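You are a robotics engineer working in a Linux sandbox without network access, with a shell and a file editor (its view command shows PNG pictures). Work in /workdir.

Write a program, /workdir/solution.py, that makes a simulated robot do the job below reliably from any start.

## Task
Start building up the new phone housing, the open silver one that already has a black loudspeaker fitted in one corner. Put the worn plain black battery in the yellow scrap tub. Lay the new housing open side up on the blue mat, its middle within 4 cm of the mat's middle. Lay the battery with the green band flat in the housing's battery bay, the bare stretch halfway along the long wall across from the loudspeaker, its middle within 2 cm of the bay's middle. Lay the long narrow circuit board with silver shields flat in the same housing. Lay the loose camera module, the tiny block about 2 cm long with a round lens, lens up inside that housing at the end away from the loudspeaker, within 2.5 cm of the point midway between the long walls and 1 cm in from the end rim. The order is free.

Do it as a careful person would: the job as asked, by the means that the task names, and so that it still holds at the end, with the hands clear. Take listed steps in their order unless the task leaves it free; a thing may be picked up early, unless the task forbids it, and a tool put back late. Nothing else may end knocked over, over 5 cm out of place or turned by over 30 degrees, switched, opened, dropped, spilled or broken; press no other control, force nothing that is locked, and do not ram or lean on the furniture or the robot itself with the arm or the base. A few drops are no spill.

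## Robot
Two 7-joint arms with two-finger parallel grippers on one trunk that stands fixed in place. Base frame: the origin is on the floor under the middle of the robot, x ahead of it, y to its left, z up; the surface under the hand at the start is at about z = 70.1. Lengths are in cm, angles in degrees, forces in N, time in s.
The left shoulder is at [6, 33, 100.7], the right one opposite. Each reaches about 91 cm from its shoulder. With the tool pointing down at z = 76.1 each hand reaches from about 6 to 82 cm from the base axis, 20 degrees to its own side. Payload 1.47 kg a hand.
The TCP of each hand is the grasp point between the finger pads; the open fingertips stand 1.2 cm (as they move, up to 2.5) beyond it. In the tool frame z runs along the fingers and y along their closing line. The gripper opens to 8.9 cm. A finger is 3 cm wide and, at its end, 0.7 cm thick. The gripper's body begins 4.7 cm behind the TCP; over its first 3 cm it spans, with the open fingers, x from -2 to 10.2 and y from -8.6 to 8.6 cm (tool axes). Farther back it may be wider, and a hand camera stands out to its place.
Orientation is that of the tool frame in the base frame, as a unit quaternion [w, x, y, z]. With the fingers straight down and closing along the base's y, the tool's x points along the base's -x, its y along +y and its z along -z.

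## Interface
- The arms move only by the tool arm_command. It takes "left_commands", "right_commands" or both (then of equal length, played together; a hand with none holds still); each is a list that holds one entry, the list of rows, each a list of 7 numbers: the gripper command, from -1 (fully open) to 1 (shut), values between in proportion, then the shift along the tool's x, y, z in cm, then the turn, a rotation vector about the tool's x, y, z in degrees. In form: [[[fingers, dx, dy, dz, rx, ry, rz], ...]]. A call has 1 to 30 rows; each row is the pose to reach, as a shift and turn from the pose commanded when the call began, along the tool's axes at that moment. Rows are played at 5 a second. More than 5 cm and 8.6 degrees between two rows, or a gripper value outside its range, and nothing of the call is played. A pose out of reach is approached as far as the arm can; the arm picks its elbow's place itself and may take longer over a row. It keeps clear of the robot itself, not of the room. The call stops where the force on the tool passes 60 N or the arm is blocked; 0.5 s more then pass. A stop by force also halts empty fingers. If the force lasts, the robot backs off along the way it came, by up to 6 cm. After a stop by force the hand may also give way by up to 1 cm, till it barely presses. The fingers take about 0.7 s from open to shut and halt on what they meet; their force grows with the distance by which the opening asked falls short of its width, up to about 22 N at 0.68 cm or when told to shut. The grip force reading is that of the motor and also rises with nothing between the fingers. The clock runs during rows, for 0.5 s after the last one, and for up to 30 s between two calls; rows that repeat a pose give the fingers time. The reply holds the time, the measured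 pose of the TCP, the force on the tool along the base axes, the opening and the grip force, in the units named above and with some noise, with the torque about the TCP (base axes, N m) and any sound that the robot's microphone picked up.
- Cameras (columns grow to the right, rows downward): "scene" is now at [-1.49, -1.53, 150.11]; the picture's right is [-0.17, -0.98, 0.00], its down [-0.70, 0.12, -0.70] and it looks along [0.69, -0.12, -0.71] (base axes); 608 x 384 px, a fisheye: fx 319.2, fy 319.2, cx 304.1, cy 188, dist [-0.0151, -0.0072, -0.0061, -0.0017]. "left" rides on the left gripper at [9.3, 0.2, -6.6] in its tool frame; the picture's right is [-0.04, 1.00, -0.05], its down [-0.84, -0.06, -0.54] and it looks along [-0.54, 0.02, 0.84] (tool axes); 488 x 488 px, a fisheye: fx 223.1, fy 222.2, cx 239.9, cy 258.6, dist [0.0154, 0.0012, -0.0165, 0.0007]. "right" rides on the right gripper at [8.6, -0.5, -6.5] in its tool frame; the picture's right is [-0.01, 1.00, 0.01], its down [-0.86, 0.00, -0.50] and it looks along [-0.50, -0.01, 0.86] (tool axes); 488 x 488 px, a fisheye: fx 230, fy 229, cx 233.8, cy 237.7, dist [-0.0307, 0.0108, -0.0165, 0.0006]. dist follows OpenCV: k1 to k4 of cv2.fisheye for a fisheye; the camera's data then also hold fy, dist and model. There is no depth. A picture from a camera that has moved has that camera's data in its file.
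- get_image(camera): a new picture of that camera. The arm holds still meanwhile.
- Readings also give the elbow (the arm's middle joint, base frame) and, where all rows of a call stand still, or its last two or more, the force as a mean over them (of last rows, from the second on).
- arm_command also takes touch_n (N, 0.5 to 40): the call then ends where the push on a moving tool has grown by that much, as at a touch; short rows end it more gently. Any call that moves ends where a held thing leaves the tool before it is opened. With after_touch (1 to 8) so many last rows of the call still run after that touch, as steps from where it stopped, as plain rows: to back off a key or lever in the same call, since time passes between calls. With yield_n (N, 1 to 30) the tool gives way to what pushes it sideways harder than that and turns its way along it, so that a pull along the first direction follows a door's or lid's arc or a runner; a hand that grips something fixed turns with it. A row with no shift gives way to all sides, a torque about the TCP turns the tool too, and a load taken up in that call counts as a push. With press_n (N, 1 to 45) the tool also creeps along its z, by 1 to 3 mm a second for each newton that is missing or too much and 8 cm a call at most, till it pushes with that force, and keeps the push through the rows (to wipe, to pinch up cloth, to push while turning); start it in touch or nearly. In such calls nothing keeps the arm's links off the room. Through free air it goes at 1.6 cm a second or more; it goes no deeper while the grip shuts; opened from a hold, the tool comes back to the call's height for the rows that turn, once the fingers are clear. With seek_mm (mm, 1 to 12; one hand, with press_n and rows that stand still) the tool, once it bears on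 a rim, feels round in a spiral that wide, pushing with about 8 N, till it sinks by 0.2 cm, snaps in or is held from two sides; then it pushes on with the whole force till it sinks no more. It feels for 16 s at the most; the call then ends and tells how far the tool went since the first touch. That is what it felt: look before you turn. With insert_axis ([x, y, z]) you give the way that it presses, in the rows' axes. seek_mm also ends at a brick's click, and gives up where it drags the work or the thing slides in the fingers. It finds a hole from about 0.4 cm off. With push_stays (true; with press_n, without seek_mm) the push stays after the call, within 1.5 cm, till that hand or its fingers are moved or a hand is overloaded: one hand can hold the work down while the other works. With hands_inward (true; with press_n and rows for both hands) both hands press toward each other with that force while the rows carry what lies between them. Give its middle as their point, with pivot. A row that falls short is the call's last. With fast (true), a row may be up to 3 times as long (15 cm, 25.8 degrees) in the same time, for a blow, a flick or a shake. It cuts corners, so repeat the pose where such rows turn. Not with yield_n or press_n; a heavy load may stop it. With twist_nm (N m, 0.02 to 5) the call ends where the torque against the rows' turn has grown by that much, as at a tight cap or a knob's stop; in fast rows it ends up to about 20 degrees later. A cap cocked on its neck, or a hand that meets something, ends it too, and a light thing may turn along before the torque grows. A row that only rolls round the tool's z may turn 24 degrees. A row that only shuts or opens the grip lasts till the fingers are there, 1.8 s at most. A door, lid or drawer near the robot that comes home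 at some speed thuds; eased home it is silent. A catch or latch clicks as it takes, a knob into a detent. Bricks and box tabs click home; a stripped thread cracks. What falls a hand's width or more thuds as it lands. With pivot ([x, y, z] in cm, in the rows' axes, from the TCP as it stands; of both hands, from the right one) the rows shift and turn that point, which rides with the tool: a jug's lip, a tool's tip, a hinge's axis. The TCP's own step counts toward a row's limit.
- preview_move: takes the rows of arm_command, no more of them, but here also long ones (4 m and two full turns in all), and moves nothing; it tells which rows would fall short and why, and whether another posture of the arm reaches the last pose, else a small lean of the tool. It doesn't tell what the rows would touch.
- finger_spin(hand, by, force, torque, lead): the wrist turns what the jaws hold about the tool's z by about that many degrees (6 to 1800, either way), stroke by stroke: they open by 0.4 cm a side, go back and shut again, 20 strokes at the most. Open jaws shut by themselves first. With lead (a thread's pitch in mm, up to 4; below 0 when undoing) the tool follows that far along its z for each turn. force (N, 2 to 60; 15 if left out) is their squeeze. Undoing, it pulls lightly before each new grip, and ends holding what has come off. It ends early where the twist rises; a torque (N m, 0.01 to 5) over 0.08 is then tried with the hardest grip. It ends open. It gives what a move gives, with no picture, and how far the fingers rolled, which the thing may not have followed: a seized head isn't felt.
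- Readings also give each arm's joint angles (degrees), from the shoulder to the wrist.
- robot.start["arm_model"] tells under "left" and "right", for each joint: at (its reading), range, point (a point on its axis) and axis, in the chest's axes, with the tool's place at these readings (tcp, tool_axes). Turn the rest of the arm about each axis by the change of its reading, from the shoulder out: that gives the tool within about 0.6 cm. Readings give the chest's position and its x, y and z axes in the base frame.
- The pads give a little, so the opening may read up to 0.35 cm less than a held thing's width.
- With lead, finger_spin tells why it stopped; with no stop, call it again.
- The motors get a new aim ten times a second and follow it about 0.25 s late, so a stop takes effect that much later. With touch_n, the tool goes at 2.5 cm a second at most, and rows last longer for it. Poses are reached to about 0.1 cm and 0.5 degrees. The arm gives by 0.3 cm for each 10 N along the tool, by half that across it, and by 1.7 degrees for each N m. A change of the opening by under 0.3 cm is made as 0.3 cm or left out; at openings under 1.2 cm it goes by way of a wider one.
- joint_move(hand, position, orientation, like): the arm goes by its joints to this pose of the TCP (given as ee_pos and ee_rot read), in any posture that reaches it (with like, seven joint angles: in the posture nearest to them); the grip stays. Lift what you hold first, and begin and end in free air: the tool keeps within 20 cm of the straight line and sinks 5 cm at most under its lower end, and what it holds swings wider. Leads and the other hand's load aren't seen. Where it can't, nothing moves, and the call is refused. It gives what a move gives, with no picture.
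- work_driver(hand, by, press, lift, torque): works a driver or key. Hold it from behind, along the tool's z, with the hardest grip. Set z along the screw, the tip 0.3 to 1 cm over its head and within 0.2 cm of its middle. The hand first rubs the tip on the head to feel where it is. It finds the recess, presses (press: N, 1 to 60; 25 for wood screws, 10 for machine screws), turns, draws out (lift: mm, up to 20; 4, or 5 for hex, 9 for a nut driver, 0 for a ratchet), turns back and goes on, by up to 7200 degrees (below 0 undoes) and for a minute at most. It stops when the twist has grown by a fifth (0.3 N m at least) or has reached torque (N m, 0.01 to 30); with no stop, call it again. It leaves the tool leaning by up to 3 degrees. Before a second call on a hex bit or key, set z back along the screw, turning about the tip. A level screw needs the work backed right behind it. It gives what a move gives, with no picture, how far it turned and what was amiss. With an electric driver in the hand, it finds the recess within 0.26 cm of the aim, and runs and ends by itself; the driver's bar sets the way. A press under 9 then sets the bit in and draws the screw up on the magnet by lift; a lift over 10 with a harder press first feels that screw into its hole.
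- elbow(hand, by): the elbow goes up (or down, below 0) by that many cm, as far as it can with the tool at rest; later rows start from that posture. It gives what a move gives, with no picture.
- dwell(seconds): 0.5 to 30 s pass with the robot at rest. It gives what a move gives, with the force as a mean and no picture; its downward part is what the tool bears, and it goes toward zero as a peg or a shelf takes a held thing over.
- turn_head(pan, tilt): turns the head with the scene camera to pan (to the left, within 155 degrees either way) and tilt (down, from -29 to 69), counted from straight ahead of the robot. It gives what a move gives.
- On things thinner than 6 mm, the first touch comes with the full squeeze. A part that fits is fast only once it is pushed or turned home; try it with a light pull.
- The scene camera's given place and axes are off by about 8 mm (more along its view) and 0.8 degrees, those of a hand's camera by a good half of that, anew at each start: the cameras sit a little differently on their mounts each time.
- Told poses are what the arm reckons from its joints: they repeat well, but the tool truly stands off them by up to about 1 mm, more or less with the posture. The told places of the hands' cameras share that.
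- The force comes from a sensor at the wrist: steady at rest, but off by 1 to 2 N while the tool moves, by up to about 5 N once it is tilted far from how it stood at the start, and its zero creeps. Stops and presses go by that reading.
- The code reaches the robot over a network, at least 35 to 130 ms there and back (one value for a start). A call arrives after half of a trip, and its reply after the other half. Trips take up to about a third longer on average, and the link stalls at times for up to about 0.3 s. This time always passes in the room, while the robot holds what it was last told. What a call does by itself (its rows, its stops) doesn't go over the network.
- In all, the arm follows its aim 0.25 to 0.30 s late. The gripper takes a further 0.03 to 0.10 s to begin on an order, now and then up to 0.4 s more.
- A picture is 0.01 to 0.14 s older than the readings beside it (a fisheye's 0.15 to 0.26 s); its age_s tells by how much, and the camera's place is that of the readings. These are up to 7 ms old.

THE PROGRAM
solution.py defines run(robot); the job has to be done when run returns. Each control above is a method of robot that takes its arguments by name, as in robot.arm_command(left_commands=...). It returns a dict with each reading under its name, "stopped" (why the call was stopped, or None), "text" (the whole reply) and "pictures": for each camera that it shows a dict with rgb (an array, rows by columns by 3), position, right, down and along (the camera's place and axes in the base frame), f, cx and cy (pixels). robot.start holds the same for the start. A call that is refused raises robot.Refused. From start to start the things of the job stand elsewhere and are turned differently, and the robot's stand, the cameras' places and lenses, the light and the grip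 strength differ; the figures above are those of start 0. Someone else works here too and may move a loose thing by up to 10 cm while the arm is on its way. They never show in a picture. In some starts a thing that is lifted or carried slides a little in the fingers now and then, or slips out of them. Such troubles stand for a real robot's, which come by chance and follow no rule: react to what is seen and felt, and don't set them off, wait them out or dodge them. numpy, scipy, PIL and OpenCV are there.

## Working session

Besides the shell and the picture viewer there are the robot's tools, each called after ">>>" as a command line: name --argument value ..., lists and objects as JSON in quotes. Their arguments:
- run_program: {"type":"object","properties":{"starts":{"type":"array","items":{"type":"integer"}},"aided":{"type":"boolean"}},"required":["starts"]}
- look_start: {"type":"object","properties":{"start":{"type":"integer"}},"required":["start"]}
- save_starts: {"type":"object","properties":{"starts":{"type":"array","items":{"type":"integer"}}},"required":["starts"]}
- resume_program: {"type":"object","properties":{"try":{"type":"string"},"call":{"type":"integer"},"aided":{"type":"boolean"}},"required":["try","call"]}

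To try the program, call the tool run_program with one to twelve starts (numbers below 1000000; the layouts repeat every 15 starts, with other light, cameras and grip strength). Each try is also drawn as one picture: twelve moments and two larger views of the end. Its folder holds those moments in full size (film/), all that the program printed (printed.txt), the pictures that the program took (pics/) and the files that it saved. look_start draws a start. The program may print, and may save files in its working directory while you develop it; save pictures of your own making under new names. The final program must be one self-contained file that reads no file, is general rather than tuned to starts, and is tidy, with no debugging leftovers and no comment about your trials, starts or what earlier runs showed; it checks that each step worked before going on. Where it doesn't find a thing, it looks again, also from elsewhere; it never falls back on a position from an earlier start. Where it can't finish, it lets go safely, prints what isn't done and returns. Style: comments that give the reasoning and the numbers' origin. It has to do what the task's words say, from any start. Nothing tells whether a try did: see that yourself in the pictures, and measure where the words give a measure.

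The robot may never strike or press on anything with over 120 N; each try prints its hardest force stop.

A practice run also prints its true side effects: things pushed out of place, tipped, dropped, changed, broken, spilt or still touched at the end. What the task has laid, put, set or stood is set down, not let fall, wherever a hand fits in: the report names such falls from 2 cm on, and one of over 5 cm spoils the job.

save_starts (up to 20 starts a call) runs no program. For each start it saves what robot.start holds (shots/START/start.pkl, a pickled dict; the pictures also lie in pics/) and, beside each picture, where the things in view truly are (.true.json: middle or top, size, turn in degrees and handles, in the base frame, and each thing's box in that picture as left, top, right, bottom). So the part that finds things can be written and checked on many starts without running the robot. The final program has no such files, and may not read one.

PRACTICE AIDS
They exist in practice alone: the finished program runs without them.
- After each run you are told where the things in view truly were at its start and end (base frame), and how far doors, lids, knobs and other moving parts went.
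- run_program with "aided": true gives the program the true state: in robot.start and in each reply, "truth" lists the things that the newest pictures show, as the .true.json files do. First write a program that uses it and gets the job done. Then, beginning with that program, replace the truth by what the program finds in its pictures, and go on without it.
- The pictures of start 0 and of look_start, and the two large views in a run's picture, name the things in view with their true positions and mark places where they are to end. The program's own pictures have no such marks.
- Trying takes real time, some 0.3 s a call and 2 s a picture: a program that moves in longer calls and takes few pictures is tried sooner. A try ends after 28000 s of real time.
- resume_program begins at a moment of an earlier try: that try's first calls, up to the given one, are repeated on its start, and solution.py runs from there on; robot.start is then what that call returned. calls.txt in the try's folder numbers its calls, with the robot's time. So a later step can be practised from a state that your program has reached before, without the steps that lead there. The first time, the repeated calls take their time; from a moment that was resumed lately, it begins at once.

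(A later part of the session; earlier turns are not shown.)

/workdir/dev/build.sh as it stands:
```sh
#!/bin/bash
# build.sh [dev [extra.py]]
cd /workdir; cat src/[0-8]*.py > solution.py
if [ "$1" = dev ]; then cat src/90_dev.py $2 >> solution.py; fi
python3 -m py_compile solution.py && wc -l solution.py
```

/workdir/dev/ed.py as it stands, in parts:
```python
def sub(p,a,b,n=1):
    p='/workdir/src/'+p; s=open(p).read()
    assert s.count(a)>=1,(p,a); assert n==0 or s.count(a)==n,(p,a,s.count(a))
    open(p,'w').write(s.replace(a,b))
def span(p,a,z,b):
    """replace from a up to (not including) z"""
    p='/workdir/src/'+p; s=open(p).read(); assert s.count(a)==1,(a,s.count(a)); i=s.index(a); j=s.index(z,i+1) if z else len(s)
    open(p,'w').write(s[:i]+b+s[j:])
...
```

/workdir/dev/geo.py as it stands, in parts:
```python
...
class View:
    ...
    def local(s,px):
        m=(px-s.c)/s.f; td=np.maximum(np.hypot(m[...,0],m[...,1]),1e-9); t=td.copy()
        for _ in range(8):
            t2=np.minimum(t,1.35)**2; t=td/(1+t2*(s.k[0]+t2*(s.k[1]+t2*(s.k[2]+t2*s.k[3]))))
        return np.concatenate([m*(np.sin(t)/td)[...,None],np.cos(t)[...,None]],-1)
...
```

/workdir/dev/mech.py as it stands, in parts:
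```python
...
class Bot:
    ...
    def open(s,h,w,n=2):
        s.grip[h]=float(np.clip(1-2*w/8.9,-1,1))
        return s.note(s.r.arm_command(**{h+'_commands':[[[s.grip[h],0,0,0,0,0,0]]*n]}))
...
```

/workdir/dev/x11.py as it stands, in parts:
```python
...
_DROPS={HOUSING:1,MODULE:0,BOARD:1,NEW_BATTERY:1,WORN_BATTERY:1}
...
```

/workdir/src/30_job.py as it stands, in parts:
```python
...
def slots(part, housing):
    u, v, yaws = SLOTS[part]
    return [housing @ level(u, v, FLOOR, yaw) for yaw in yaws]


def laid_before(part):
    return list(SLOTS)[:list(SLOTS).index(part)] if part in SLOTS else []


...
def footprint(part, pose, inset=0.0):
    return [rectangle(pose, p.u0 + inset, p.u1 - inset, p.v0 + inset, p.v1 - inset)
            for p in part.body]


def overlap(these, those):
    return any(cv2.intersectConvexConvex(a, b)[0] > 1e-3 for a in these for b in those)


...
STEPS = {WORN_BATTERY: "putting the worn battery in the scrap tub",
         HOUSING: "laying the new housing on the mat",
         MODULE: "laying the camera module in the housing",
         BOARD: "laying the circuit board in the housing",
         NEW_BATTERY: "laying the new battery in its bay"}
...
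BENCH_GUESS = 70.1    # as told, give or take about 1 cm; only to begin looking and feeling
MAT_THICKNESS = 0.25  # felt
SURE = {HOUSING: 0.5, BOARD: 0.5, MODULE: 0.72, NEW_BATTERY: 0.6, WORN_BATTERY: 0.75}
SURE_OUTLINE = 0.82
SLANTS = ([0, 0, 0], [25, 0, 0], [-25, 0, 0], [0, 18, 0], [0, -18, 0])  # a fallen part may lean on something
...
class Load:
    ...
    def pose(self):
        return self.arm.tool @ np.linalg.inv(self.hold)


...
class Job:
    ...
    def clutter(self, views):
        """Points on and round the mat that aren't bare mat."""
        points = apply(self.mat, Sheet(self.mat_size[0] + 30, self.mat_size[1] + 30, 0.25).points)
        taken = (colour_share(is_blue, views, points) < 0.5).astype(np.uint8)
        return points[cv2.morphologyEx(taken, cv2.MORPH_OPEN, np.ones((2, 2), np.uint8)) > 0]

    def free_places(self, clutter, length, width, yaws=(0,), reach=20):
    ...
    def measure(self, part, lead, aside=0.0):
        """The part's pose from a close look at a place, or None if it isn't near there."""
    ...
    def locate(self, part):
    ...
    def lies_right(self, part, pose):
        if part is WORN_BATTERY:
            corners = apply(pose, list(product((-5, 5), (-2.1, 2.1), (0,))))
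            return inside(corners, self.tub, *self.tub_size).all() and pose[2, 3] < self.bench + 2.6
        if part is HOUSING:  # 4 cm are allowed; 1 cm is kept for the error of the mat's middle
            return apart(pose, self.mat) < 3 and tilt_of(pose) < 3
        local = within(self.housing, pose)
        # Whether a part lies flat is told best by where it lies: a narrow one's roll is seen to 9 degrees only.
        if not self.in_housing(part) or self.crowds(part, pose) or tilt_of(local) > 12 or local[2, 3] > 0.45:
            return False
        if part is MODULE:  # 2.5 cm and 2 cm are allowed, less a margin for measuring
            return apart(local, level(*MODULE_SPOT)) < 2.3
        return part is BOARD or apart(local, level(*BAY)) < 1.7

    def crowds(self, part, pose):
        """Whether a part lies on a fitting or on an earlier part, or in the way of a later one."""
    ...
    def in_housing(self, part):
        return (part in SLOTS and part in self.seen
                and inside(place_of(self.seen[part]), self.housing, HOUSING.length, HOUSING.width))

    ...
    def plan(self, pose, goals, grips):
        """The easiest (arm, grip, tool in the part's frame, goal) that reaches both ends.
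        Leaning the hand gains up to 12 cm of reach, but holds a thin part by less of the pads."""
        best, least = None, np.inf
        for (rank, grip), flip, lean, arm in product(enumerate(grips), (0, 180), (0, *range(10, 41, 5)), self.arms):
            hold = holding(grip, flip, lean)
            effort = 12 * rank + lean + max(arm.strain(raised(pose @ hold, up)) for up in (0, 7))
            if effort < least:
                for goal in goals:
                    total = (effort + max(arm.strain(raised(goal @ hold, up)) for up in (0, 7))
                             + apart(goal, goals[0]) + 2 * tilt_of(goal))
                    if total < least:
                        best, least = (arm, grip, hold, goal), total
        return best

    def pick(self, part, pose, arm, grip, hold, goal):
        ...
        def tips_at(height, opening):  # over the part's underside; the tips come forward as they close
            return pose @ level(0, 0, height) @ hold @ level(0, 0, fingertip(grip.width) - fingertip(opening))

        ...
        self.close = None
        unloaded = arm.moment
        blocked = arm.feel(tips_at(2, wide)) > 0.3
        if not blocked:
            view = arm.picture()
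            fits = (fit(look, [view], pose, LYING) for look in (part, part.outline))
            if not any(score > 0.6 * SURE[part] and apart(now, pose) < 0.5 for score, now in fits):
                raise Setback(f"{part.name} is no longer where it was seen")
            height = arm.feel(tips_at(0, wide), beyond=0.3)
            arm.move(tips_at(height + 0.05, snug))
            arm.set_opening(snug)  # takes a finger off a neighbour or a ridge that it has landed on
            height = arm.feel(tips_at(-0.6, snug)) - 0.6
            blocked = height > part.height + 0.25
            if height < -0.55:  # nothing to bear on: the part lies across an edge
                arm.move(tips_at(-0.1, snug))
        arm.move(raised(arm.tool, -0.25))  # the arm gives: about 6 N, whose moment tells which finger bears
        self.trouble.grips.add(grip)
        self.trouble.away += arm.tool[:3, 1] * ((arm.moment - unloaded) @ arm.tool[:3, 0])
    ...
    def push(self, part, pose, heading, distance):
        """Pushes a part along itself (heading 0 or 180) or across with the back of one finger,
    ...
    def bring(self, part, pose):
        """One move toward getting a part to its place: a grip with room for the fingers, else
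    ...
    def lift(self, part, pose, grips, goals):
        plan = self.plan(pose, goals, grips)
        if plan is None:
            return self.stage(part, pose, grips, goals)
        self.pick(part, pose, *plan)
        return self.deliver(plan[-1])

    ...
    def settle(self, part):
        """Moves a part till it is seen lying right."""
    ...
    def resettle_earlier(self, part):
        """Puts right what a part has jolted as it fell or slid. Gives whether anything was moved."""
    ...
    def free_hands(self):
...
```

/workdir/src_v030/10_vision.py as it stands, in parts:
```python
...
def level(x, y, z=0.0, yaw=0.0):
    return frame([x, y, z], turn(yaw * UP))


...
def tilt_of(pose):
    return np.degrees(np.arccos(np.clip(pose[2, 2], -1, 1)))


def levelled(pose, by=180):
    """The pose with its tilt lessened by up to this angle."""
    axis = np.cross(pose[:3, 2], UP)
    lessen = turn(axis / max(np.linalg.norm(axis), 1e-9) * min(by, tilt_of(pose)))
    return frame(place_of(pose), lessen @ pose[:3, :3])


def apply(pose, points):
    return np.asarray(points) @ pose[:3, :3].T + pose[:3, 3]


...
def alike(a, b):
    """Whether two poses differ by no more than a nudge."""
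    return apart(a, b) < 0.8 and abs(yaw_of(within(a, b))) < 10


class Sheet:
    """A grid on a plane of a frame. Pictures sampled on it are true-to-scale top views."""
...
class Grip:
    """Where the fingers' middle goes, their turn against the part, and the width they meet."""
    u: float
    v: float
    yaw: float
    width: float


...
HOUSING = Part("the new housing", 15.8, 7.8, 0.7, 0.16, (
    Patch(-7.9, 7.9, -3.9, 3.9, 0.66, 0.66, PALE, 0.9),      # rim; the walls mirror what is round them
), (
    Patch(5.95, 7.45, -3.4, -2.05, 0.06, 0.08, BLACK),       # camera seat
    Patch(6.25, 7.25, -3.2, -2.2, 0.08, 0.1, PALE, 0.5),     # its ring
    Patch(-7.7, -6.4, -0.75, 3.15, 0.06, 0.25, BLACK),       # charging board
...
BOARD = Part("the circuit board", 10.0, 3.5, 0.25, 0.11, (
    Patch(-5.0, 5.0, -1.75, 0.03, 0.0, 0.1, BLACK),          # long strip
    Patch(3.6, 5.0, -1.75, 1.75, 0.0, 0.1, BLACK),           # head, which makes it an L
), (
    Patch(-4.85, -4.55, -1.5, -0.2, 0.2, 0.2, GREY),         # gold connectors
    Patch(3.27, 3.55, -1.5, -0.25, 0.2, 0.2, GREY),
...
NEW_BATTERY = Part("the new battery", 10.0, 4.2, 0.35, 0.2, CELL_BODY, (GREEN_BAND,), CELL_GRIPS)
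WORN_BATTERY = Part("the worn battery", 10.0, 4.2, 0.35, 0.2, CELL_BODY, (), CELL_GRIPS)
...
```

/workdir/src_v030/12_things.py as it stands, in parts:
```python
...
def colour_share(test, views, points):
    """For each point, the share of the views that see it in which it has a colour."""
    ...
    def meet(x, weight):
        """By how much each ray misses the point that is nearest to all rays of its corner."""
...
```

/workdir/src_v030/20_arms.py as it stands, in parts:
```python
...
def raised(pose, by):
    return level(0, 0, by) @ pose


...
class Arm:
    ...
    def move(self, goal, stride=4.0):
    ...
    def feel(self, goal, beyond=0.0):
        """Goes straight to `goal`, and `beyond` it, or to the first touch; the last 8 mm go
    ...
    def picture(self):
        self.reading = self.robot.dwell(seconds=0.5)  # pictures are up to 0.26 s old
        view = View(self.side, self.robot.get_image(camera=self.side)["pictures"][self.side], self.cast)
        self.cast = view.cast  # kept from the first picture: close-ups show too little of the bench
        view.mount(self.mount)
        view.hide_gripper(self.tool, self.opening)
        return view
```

```bash
cd /workdir && cat src/20_arms.py; cat src/90_dev.py; cat dev/x11.py
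```

```text
# -------------------------------------------------------------------------------------- arms

class Setback(Exception):
    """Something went wrong that a fresh look and another try may put right."""


class Shortfall(Setback):
    """A hand couldn't quite reach a pose."""


WIDEST = 8.9
FINGER = 0.7  # thickness at the tip
POINT_DOWN = np.diag([1.0, -1.0, -1.0])
CAMERA = np.array([9.0, 0.0, -6.6])  # roughly, in the tool frame; only for choosing viewpoints


def aimed(heading, lean=0.0):
    """Fingers down and the camera toward `heading`; `lean` swings the fingertips that way."""
    return turn(heading * UP) @ POINT_DOWN @ turn([0, lean, 0])


def raised(pose, by):
    return level(0, 0, by) @ pose


def tip_height(tool, opening):
    return apply(tool, [[x, 0, fingertip(opening)] for x in (-1.5, 1.5)])[:, 2].min()


def holding(grip, flip, lean):
    """The tool's pose in a part's frame, with the fingertips level with its underside.
    A leaning finger meets a thin part only with its lowest corner, so the more it leans,
    the nearer to the gripping point that corner is put."""
    rotation = aimed(0, lean)
    corner = np.array([-np.interp(lean, [0, 10, 30], [1.5, 0.6, 0.15]), 0, 0])
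    tool = frame(corner - rotation @ [-1.5, 0, fingertip(grip.width)], rotation)
    return level(grip.u, grip.v, 0, grip.yaw + flip) @ tool


class Arm:
    def __init__(self, robot, side):
        self.robot, self.side, self.reading = robot, side, robot.start
        self.outward = 1 if side == "left" else -1
        self.shoulder = np.array(robot.start["chest position"]) + [6, 33 * self.outward, 0]
        # Out of the other arm's way and of the head camera's view of the bench.
        self.rest = frame([32, 38 * self.outward, 103], aimed(0))
        self.asked, self.held = self.opening, 0.0  # the opening asked for, and the load's width
        self.mount, self.cast = np.zeros(6), None  # of its camera

    @property
    def tool(self):
        w, x, y, z = self.reading[f"{self.side}_ee_rot"]
        return frame(self.reading[f"{self.side}_ee_pos"], Rotation.from_quat([x, y, z, w]).as_matrix())

    @property
    def opening(self):
        return self.reading[f"{self.side}_opening"]

    @property
    def moment(self):
        return np.array(self.reading[f"{self.side}_moment"])

    @property
    def lost_hold(self):
        return self.opening < self.held - 0.4

    def radial(self, pose):
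        return bearing(place_of(pose) - self.shoulder)

    def coordinates(self, tool):
        """Place, lean (two numbers) and heading. The last joint can't pass the heading at
        which the camera faces the shoulder, so that is where the heading wraps."""
        upright = tool[:3, :3] @ POINT_DOWN
        _, _, z, w = Rotation.from_matrix(upright).as_quat()
        heading = self.radial(tool) + wrap(2 * bearing([w, z]) - self.radial(tool))
        lean = Rotation.from_matrix(turn(-heading * UP) @ upright).as_rotvec(degrees=True)
        return np.r_[place_of(tool), lean[:2], heading]

    def strain(self, tool):
        """How awkward a pose is, infinite if out of reach. The wrist lies 24.7 cm behind the
        TCP and 7.6 cm aside, and at most 65 cm from the shoulder (from the arm's model)."""
        reach = apply(tool, [0, 0, -24.7]) - self.shoulder
        along = reach @ tool[:3, 2]
        stretch = np.hypot(along, np.linalg.norm(reach - along * tool[:3, 2]) - 7.6)
        twist = abs(wrap(yaw_of(tool) - self.radial(tool)))
        return stretch / 20 + twist / 40 if 22 < stretch < 64 and twist < 150 else np.inf

    def command(self, rows, **options):
        fingers = float(np.clip(1 - 2 * self.asked / WIDEST, -1, 1))
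        rows = [[fingers, *map(float, row)] for row in rows]
        self.reading = self.robot.arm_command(**{f"{self.side}_commands": [rows]}, **options)
        return self.reading["stopped"]

    def follow(self, goal, shares, **options):
        """Goes by these shares of the way to `goal`, one a row. Gives why it stopped, if it did."""
        begin, end = self.coordinates(self.tool), self.coordinates(goal)
        path = [frame(c[:3], turn(c[5] * UP) @ turn([c[3], c[4], 0]) @ POINT_DOWN)
                for c in begin + np.outer(shares, end - begin)]
        for first in range(0, len(path), 30):
            steps = [within(self.tool, pose) for pose in path[first:first + 30]]
            stopped = self.command([[*place_of(step), *Rotation.from_matrix(step[:3, :3]).as_rotvec(degrees=True)]
                                    for step in steps], **options)
            if stopped:
                return stopped
        return None

    def move(self, goal, stride=4.0):
        for _ in range(3):
            way = self.coordinates(goal) - self.coordinates(self.tool)
            rows = int(max(np.linalg.norm(way[:3]) / stride, np.linalg.norm(way[3:]) / 7)) + 1
            stopped = self.follow(goal, np.arange(1, rows + 1) / rows)
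            # Fingers that come off the ground can be taken for a lost load; the opening tells.
            if "left the tool" not in str(stopped) or self.lost_hold:
                break
        if stopped:
            raise Setback(stopped)
        if apart(self.tool, goal) > 1:
            raise Shortfall(f"the {self.side} hand fell short")

    def feel(self, goal, beyond=0.0):
        """Goes straight to `goal`, and `beyond` it, or to the first touch; the last 8 mm go
        slowly, as a stop takes effect late. Gives how far short of `goal` it ended."""
        way = place_of(goal) - place_of(self.tool)
        way /= np.linalg.norm(way)
        end = level(*(way * beyond)) @ goal
        slow = np.arange(0, 0.8 + beyond, 0.12)
        for _ in range(4):  # 3 N is little over the sensor's noise: a true touch repeats
            begin = place_of(self.tool)
            length = max((place_of(end) - begin) @ way, 0.01)
            to_go = np.r_[slow, np.arange(slow[-1] + 0.4, length, 0.4)][::-1]
            stopped = self.follow(end, 1 - to_go[to_go < length] / length, touch_n=3)
            short = (place_of(goal) - place_of(self.tool)) @ way
            if not stopped or (place_of(self.tool) - begin) @ way < 0.1:
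                break
        return short

    def set_opening(self, width):
        self.asked, self.held = width, 0.0
        self.command([[0] * 6] * 2)

    def squeeze(self, width):
        """Shuts on a thing of this width, and gives whether it is held. Asking for 0.7 cm less
        gives the full squeeze. Small steps keep a finger that rides up on an edge from striking
        hard, and a thin thing that has been missed from being turned on edge."""
        for step in np.arange(width - 0.8, self.opening - 0.3, 0.38)[::-1]:
            self.set_opening(step)
            if self.opening < width - 0.3:
                break
        if -0.3 < self.opening - width < 0.08 + 0.01 * width:  # any wider, a neighbour is pinched with it
            self.held = width
        return self.held > 0

    def rise(self, floor):
        """Straight up till the fingertips are at least at the height `floor`."""
        lack = floor - tip_height(self.tool, self.opening)
        if lack > 0.3:
            self.move(raised(self.tool, lack), stride=1.5)

    def swing_to(self, tool):
        x, y, z, w = Rotation.from_matrix(tool[:3, :3]).as_quat().tolist()
        self.reading = self.robot.joint_move(hand=self.side, position=place_of(tool).tolist(),
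                                             orientation=[w, x, y, z], like=[0, -20, 0, 125, 0, 75, 0])

    def unfold(self):
        """Into the posture that all later moves begin from: elbow up, camera outward. If the upper
        arm has to swing through upright for that, it may need the hand farther out on the way."""
        for detour in ([], [12], [18]):
            with suppress(self.robot.Refused):
                for ahead in detour:
                    self.swing_to(level(ahead, -14 * self.outward) @ self.rest)
                return self.swing_to(self.rest)
        return self.move(self.rest)

    def draw_back(self):
        """From the start pose toward the own shoulder, without turning the tool."""
        shift = apply(np.linalg.inv(self.tool), [38, 26 * self.outward, 103])
        rows = min(int(np.linalg.norm(shift) / 3) + 1, 30)
        self.command([[*(shift * row / rows), 0, 0, 0] for row in range(1, rows + 1)])

    def lift_elbow(self):
        """Left to itself the elbow sinks outward, toward whatever stands beside the work."""
        elbow = self.reading[f"{self.side}_elbow"] - self.shoulder
        if elbow @ turn(self.radial(self.tool) * UP)[:, 1] * self.outward > 6:
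            self.reading = self.robot.elbow(hand=self.side, by=20)

    def viewpoint(self, eye, floor, heading=None, lean=12):
        """A tool pose with the camera as near to `eye` as reach and the fingertips allow."""
        eye = np.array(eye, float)
        radial = bearing(eye - self.shoulder)
        for _ in range(40):
            rotation = aimed(radial if heading is None else heading, lean)
            tool = frame(eye - rotation @ CAMERA, rotation)
            tool = raised(tool, max(0, floor - tip_height(tool, WIDEST)))
            if np.isfinite(self.strain(tool)):
                return tool
            too_far = np.linalg.norm(eye - self.shoulder) > 55
            if too_far and lean < 35:
                lean += 4
            else:
                eye += turn(radial * UP) @ [-1.5 if too_far else 1.5, 0, 0]
        raise Setback("no viewpoint is within reach")

    def picture(self):
        self.reading = self.robot.dwell(seconds=0.5)  # pictures are up to 0.26 s old
        view = View(self.side, self.robot.get_image(camera=self.side)["pictures"][self.side], self.cast)
        self.cast = view.cast  # kept from the first picture: close-ups show too little of the bench
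        view.mount(self.mount)
        view.hide_gripper(self.tool, self.opening)
        return view


# ======== dev recorder ========
import pickle as _pk, time as _tm, traceback as _tb
_LOG=open('log.txt','w'); _T={}; _S={'n':0,'calls':0,'t':0,'last':None}
np.set_printoptions(precision=2,suppress=True,linewidth=220)
_NM={HOUSING:'new phone housing',BOARD:'logic board',MODULE:'camera module',NEW_BATTERY:'new phone battery',WORN_BATTERY:'worn phone battery'}
def _f(x):
    if isinstance(x,np.ndarray) and x.shape==(4,4): return '<%.2f %.2f %.2f y%.1f t%.1f>'%(*x[:3,3],yaw_of(x),min(tilt_of(x),180-tilt_of(x)))
    if isinstance(x,np.ndarray): return str(x) if x.size<14 else f'arr{x.shape}'
    if isinstance(x,(float,np.floating)): return '%.2f'%x
    if isinstance(x,Part): return x.name[4:]+'/o'*x.on_blue
    if isinstance(x,Grip): return f'G({x.u},{x.v},{x.yaw},{x.width})'
    if isinstance(x,Arm): return x.side
    if isinstance(x,View): return f'v{getattr(x,"n","?")}'
    if isinstance(x,Job): return ''
    if isinstance(x,dict): return '{'+' '.join(f'{_f(k)}:{_f(v)}' for k,v in x.items())+'}'
    if isinstance(x,(list,tuple)): return '['+' '.join(_f(y) for y in x[:5])+(' ..' if len(x)>5 else '')+']'
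    if callable(x): return 'fn'
    return str(x)
def _log(*a): print('%3d %5.1f'%(_S['calls'],_S['t']),*map(_f,a),file=_LOG,flush=True)
def _tp(name):
    t=_T.get(name)
    if t and 'centre' in t: return level(t['centre'][0],t['centre'][1],t['centre'][2]-t['size'][2]/2,t['yaw']+90)
def _err(part,P):
    part=([p for p in _NM if p.name==part.name]+[None])[0]; T=_tp(_NM.get(part))
    if T is None or P is None: return ''
    d=within(T,P); return 'ERR %s yaw %.1f truetilt %s'%(d[:3,3],wrap(2*yaw_of(d))/2,_T[_NM[part]].get('tilt'))
class _Proxy:
    def __init__(s,r): s._r=r; s.start=r.start; s.Refused=r.Refused; _S['last']=r.start
    def __getattr__(s,k):
        fn=getattr(s._r,k)
        def call(**kw):
            try: r=fn(**kw)
            except s._r.Refused as e: _log('REFUSED',k,str(e)); raise
            _S['calls']+=1
            for t in r.get('truth') or []: _T[t['name']]=t
            if 'left_ee_pos' in r: _S['last']=r; _S['t']=r['t']
            ex=[l for l in r['text'].split('\n') if l and not l.startswith(('left_','right_','chest','head','t:','taken')) and 'allow' not in l and 'as much as was asked' not in l and 'stops so far' not in l]
            if k=='get_image':
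                c=kw['camera']; p=dict(r['pictures'][c]); p['cam']=c; p['truth']=dict(_T); L=_S['last']
                if c!='scene':
                    w,x,y,z=L[c+'_ee_rot']; p['tool']=(np.array(L[c+'_ee_pos']),Rotation.from_quat([x,y,z,w]).as_matrix()); p['opening']=L[c+'_opening']
                p['rgb']=cv2.imencode('.png',np.ascontiguousarray(p['rgb']))[1]
                _pk.dump(p,open(f'p{_S["n"]:03d}_{c}.pkl','wb')); _S['n']+=1
            elif k!='dwell':
                h=kw.get('hand') or ('left' if 'left_commands' in kw else 'right')
                _log('      .',k[:5],h[0],np.array(r[h+'_ee_pos']),'o',r[h+'_opening'],'F',np.array(r[h+'_ft_force']),'M',np.array(r[h+'_moment']),'el',np.array(r[h+'_elbow']).round(),'J',np.array(r[h+'_joint angles']).round().astype(int))
            if ex: _log('   !',' | '.join(ex)[:200])
            return r
        return call
def _wrap(owner,name,pre=False):
    fn=owner[name] if isinstance(owner,dict) else getattr(owner,name,None)
    if fn is None: return
    def w(*a,**k):
        if pre: _log('>',name,*a,*k.values())
        t=_tm.process_time(); r=fn(*a,**k)
        if name=='picture': r.n=_S['n']-1; return r
        if name=='calibrate' and r: _pk.dump(r,open('mounts.pkl','wb'))
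        if name=='fit':
            if len(a[3])==2: _S.setdefault('inhand',[]).append(r); return r
            if r[0]>0.45 or len(a[3])==3: _log('   fit',a[0],a[1],len(a[3]),'->',r,'moved %.2f'%apart(a[2],r[1]),_err(a[0],r[1]))
            return r
        if name=='look_at_load':
            if _S.get('inhand'):
                b=max(_S.pop('inhand'),key=lambda x:x[0]); _log('   inhand',a[1],b[0],'change',within(_S['exp'],b[1]),_err(_S['part'],b[1]),'| nominal',_err(_S['part'],_S['exp']))
            return r
        if name=='lies_right' and a[1] in SLOTS:
            H,P=_tp(_NM[HOUSING]),_tp(_NM[a[1]])
            _log('= lies_right',a[1],r,'local',within(a[0].seen[HOUSING],a[2]),'true',within(H,P) if H is not None and P is not None else '',_T.get(_NM[a[1]],{}).get('tilt')); return r
        if name=='plan': return r
        if not pre: _log('=',name,*a,'->',r,'(%.1fs)'%(_tm.process_time()-t),_err(a[1],r) if name=='locate' else '')
        return r
    def w2(job,*a,**k):
        _S['exp']=job.load.pose; _S['part']=job.load.part; return w(job,*a,**k)
    if isinstance(owner,dict): owner[name]=w
    else: setattr(owner,name,w2 if name=='look_at_load' else w)
for _n in ('fit','calibrate','find_mat','find_tubs','follow_tub'): _wrap(globals(),_n)
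for _n in ('locate','lies_right','plan','tub_is_there','housing_shift','look_at_load','carrying_height'): _wrap(Job,_n)
for _n in ('pick','carry','lower','push','put_back','survey','shove_tub','stage'): _wrap(Job,_n,True)
for _n in ('feel','picture'): _wrap(Arm,_n)
_run=run
def run(robot):
    import builtins
    def pr(*a,**k):
        if 'file' in k or not str(a[0]).startswith('Trying'): builtins.print(*a,**k)
        if 'file' not in k: _log('PRINT',*a)
    globals()['print']=pr
    try: globals().get('_test',_run)(_Proxy(robot))
    except Exception: _log(_tb.format_exc()); raise
    _log('END pics',_S['n'],'cpu',_tm.process_time(),{k:_T[k] for k in ('blue silicone mat','scrap tub') if k in _T})
# deliberate drops anywhere on the way, once for each of four parts
_carry=Job.carry; _left={}
_DROPS={HOUSING:1,MODULE:0,BOARD:1,NEW_BATTERY:1,WORN_BATTERY:1}
def _c(self,goal,height):
    load=self.load; d=apart(load.pose,goal)
    if 'rng' not in _left: _left['rng']=np.random.default_rng(int(self.robot.start['pictures']['scene']['rgb'].sum())%100000+globals().get('_SEED',0))
    U=_left['rng'].uniform
    if d>5 and _DROPS[load.part] and (load.part not in TIGHT_FITS or d<11 or U()<0.65):
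        r=U(0.5,d-0.5) if load.part is not WORN_BATTERY else U(3,min(d-0.5,16))
        try:
            load.arm.move(raised(load.arm.tool,height-load.pose[2,3]),stride=1); self.check_load()
            end=raised(goal,height-goal[2,3])@load.hold
            n=int(max(d/2,np.abs(load.arm.coordinates(end)-load.arm.coordinates(load.arm.tool))[3:].sum()/7))+1
            load.arm.follow(end,np.arange(1,n+1)/n*(1-r/d))
        finally: self.check_load()
        _DROPS[load.part]-=1; _log('PRINT test drop',load.part,r)
        load.arm.asked=min(load.grip.width+0.6,8.9); load.arm.follow(end,np.minimum(np.array([0.3,0.8])/r,1))
        load.arm.asked=load.grip.width-0.8; load.arm.follow(end,np.minimum(np.array([0.5,1])/max(r-0.8,.1),1)); load.arm.set_opening(load.grip.width-0.8); load.arm.held=load.grip.width; self.check_load()
    return _carry(self,goal,height)
Job.carry=_c
MOST_TRIES=14
```

```bash
cd /workdir && cp -r src src_v033 && grep -h "find_mat" runs/033_start24[4-8]/log.txt | cut -c1-200 | tail -6; grep -n "def find_mat" -A32 src/12_things.py
```

```text
  7  12.8 = find_mat [v?] 70.10 -> [<46.41 -0.05 70.10 y-8.7 t0.0> 30.54 45.48] (0.1s) 
 52  93.0 = find_mat [v1 v2 v3 v4 v5 ..] 70.05 -> [<45.93 -0.02 70.05 y-9.6 t0.0> 30.50 45.83] (0.2s) 
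  7  13.7 = find_mat [v?] 70.10 -> [<52.50 13.62 70.10 y-0.0 t0.0> 30.50 45.75] (0.0s) 
 50  87.2 = find_mat [v1 v2 v3 v4 v5 ..] 70.70 -> [<52.00 12.62 70.70 y-0.0 t0.0> 30.50 45.75] (0.2s) 
  7  13.6 = find_mat [v?] 70.10 -> [<42.59 15.92 70.10 y0.8 t0.0> 30.60 45.98] (0.0s) 
 48  79.8 = find_mat [v1 v2 v3 v4 v5 ..] 71.23 -> [<41.16 14.25 71.23 y0.5 t0.0> 30.54 45.91] (0.2s) 
105:def find_mat(views, height):
106-    """The mat's pose (x away from the robot, y along it), its depth and its length, or None."""
107-    sheet, centre = Sheet(80, 120, 0.25), level(55, 0, height)
108-    blue = colour_share(is_blue, views, apply(centre, sheet.points)) > 0.4
109-    for pose, length, depth in boxes(blue, sheet, centre, 1.5):
110-        if length * depth > 700:  # about half of the mat's 45 x 30 cm
111-            return level(*place_of(pose), wrap(2 * (yaw_of(pose) - 90)) / 2), depth, length
112-    return None
113-
114-
115-TUB_HEIGHT = 4.5  # give or take 0.3
116-
117-
118-def find_tubs(views, centre, span, slack=0):
119-    """Pose, length and width of what is yellow and about 14 x 8.5 cm. On the plane of the rim
120-    all views agree on its outline; from one side only, it looks up to `slack` larger."""
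121-    sheet = Sheet(span, span, span / 300, TUB_HEIGHT)
122-    yellow = colour_share(lambda rgb: filled(is_yellow(rgb)), views, apply(centre, sheet.points)) > 0.9
123-    return [box for box in boxes(yellow, sheet, centre, 2.6)  # printed suns and brass tools are thinner
124-            if 11 < box[1] < 17 + slack and 6.5 < box[2] < 11 + slack]
125-
126-
127-def follow_tub(views, pose, length, width):
128-    """The pose of a tub of known size, even with a battery on its rim, if it is still near there."""
129-    shape = Patch(-length / 2, length / 2, -width / 2, width / 2, 0, TUB_HEIGHT, BLACK, 1.0)
130-    tub = Part("the tub", length, width, 2 * TUB_HEIGHT, 0.35, (shape,), (), ())  # compared at half height: its rim
131-    score, pose = fit(tub.outline, views, pose, LYING)
132-    return pose if score > 0.5 else None
133-
134-
135-def silhouette(view, pose, length, width, height):
136-    """The pixels that a box covers."""
137-    corners = product(np.linspace(-0.5, 0.5, 7) * length, np.linspace(-0.5, 0.5, 5) * width, (0, height))
```

```bash
cd /workdir/dev && cat > e34.py <<'EOF'
from ed import *
sub(V,'''    """Where the fingers' middle goes, their turn against the part, and the width they meet."""
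    u: float
    v: float
    yaw: float
    width: float
''','''    """Where the fingers' middle goes, their turn against the part, the width they meet,
    and how far the hand is to lean if its reach doesn't ask for another lean."""
    u: float
    v: float
    yaw: float
    width: float
    lean: float = 0.0
''')
sub(J,'effort = 12 * rank + lean + max(','effort = 12 * rank + abs(lean - grip.lean) + max(')
# ridges
sub(J,'''MAT_THICKNESS = 0.25  # felt
''','''MAT_THICKNESS = 0.25  # felt
RIDGED = 7            # depth of the compartments along the mat's far edge; their ridges are 1.7 mm high
''')
sub(J,'''        """Points on and round the mat that aren't bare mat."""
        points = apply(self.mat, Sheet(self.mat_size[0] + 30, self.mat_size[1] + 30, 0.25).points)
        taken = (colour_share(is_blue, views, points) < 0.5).astype(np.uint8)
        return points[cv2.morphologyEx(taken, cv2.MORPH_OPEN, np.ones((2, 2), np.uint8)) > 0]
''','''        """Points on and round the mat that aren't bare, smooth mat."""
        sheet = Sheet(self.mat_size[0] + 30, self.mat_size[1] + 30, 0.25)
        points = apply(self.mat, sheet.points)
        taken = (colour_share(is_blue, views, points) < 0.5) | (sheet.u > self.mat_size[0] / 2 - RIDGED)
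        return points[cv2.morphologyEx(taken.astype(np.uint8), cv2.MORPH_OPEN, np.ones((2, 2), np.uint8)) > 0]
''')
# tilt limits
sub(J,'''        # Whether a part lies flat is told best by where it lies: a narrow one's roll is seen to 9 degrees only.
        if not self.in_housing(part) or self.crowds(part, pose) or tilt_of(local) > 12 or local[2, 3] > 0.45:
''','''        # Whether a part lies flat is told best by where it lies. The battery's roll is seen to 9 degrees
        # only; the board's is seen better, and is 5 degrees as its head rests on a screw boss.
        tilted = tilt_of(local) > (7 if part is BOARD else 12)
        if not self.in_housing(part) or self.crowds(part, pose) or tilted or local[2, 3] > 0.45:
''')
# probing
sub(J,'''            height = arm.feel(tips_at(0, wide), beyond=0.3)
''','''            if grip.lean:  # the fingers' corners feel for a place between the mat's ridges
                heights = {}
                for along in (0.9, -0.9, 0):
                    shift = level(*pose[:3, 0] * along)
                    arm.move(shift @ tips_at(0.9, wide))
                    heights[along] = arm.feel(shift @ tips_at(-0.6, wide)) + 0.05 * abs(along)
                    arm.move(shift @ tips_at(0.9, wide))
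                along = min(heights, key=heights.get)
                grip, hold = replace(grip, u=grip.u + along), level(along, 0) @ hold
                arm.move(tips_at(0.9, wide))
            height = arm.feel(tips_at(0, wide), beyond=0.3)
''')
EOF
grep -n "trouble" ../src/30_job.py
```

```text
116:        self.trouble = None
441:        self.trouble.grips.add(grip)
442:        self.trouble.away += arm.tool[:3, 1] * ((arm.moment - unloaded) @ arm.tool[:3, 0])
634:        elif self.trouble.away.any():
635:            way = step_toward(self.trouble.away, 2)
660:            self.trouble.grips.update(grips)
669:        if not (self.trouble and self.trouble.concerns(part, pose)):
670:            self.trouble = Trouble(part, pose)
671:        trouble, goals = self.trouble, self.goals(part, pose)
672:        pushes = [push for push in self.pushes(part, pose, goals[0]) if not trouble.has_pushed(*push)]
673:        untried = [grip for grip in part.grips if grip not in trouble.grips]
675:        if not trouble.made_room and self.tub is not None and self.room_lacking(part, pose).any():
676:            trouble.made_room = True
678:        elif not (roomy or trouble.made_room) and self.hems_in(part, pose):
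679:            trouble.grips, trouble.made_room = set(), True
687:            trouble.pushes.append(pushes[0])
693:            self.trouble = None
715:                elif part in SLOTS and self.trouble and self.trouble.made_room:
```

```bash
cd /workdir/dev && python3 - <<'EOF'
s=open('e34.py').read()
s=s[:s.index('# probing')]
s+='''# probing
sub(A,"""    def set_opening(self, width):
""",\'\'\'    def feel_along(self, goal, direction):
        """From a touch, feels down toward `goal` a little way to either side too, and stays where
        the fingers get lowest. Gives how far along `direction` that is, and how far short it ended."""
        above = raised(self.tool, 0.4)

        def touch(along):
            shift = level(*direction * along)
            self.move(raised(self.tool, 0.4))
            self.move(shift @ above)
            return self.feel(shift @ goal)

        best = min((0.9, -0.9, 0), key=lambda along: touch(along) + 0.05 * abs(along))
        return best, touch(best)

    def set_opening(self, width):
\'\'\')
sub(J,"""            height = arm.feel(tips_at(-0.6, snug)) - 0.6
""","""            short = arm.feel(tips_at(-0.6, snug))
            if grip.lean:  # only the fingers' corners bear, and those fit in between the mat's ridges
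                along, short = arm.feel_along(tips_at(-0.6, snug), pose[:3, 0])
                hold = level(along, 0) @ hold
            height = short - 0.6
""")
sub(J,"""        unloaded = arm.moment
""","""        unloaded, along = arm.moment, 0
""")
sub(J,"""        self.load = Load(arm, part, grip, hold, pose, carrying_height, (arm.picture(), arm.tool @ np.linalg.inv(hold)))
""","""        photo = arm.picture(), arm.tool @ np.linalg.inv(hold)
        self.load = Load(arm, part, replace(grip, u=grip.u + along), hold, pose, carrying_height, photo)
""")
sub(J,"""    def has_pushed(self, heading, distance):
""",\'\'\'    def untried_grips(self):
        """A flat fingertip that stands on a ridge passes over a thin part, so after a miss the hand leans."""
        lean = 20 if self.grips and self.part.height < 0.5 else 0
        return [grip for grip in (replace(grip, lean=lean) for grip in self.part.grips) if grip not in self.grips]

    def has_pushed(self, heading, distance):
\'\'\')
sub(J,"untried = [grip for grip in part.grips if grip not in trouble.grips]","untried = trouble.untried_grips()")
sub(J,"""            # A seen tilt may be 4 degrees off, so each new grip slants the hand differently.
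            self.lift(part, levelled(pose, by=(4, 0, 8)[-len(untried)]), roomy or untried, goals)
""","""            # A seen tilt may be 4 degrees off: a small one is ignored, and for a large one
            # each new grip slants the hand differently.
            less = 8 if tilt_of(pose) < 8 else (4, 0, 8)[-len(untried)]
            (self.stage if by_way_of_mat else self.lift)(part, levelled(pose, less), roomy or untried, goals)
""")
sub(J,"def bring(self, part, pose):","def bring(self, part, pose, by_way_of_mat):")
sub(J,"""            self.push(part, pose, heading, np.clip(distance, 0.4 if self.in_housing(part) else 2, 4))
""","""            # Pushed far across the housing, the board would sweep the module along.
            limits = (0.4, 0.7 if part is BOARD else 4) if self.in_housing(part) else (2, 4)
            self.push(part, pose, heading, np.clip(distance, *limits))
""")
sub(J,\'\'\'"""Lays a part on the mat, where another grip or the other hand can take it on."""\'\'\',
      \'\'\'"""Lays a part on the mat, out of the way and where another grip or hand can take it on."""\'\'\')
sub(J,"""                pose = self.locate(part)
                if self.tries[part] and self.resettle_earlier(part):
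                    continue
                if self.lies_right(part, pose):
                    return
                self.bring(part, pose)
""","""                pose, before = self.locate(part), dict(self.tries)
                in_the_way = self.tries[part] > 0 and not self.resettle_earlier(part)
                if self.tries != before:
                    continue
                if self.lies_right(part, pose):
                    return
                self.bring(part, pose, by_way_of_mat=in_the_way)
""")
span(J,"    def resettle_earlier(self, part):","    def free_hands(self):",\'\'\'    def resettle_earlier(self, part):
        """Puts right what a part has jolted as it fell or slid. Gives False if the part
        lies on something that is out of place, or hides it."""
        covered, all_right = footprint(part, self.seen[part], inset=0.3), True
        for other in filter(self.seen.__contains__, laid_before(part)):
            pose = self.measure(other, self.seen[other])
            if pose is None:
                pinned = overlap(covered, footprint(HOUSING, self.housing))
            else:
                self.seen[other] = pose
                in_slot = any(alike(self.seen[part], slot) for slot in slots(part, self.housing))
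                pinned = overlap(covered, footprint(other, pose)) and not in_slot
            if pinned:
                all_right &= pose is not None and self.lies_right(other, pose)
            else:
                with suppress(Lost):
                    self.settle(other)
        return all_right

\'\'\')
'''
open('e34.py','w').write(s)
EOF
python3 e34.py && cd .. && diff -r src_v033 src | grep -c '^[<>]'; awk 'length>120' src/[1-3]*.py
cat > dev/x12.py <<'EOF'
_DROPS.update({HOUSING:0,WORN_BATTERY:0,BOARD:2,NEW_BATTERY:1})
del STEPS[WORN_BATTERY]
EOF
dev/build.sh dev dev/x11.py
```

```text
94
1791 solution.py
```

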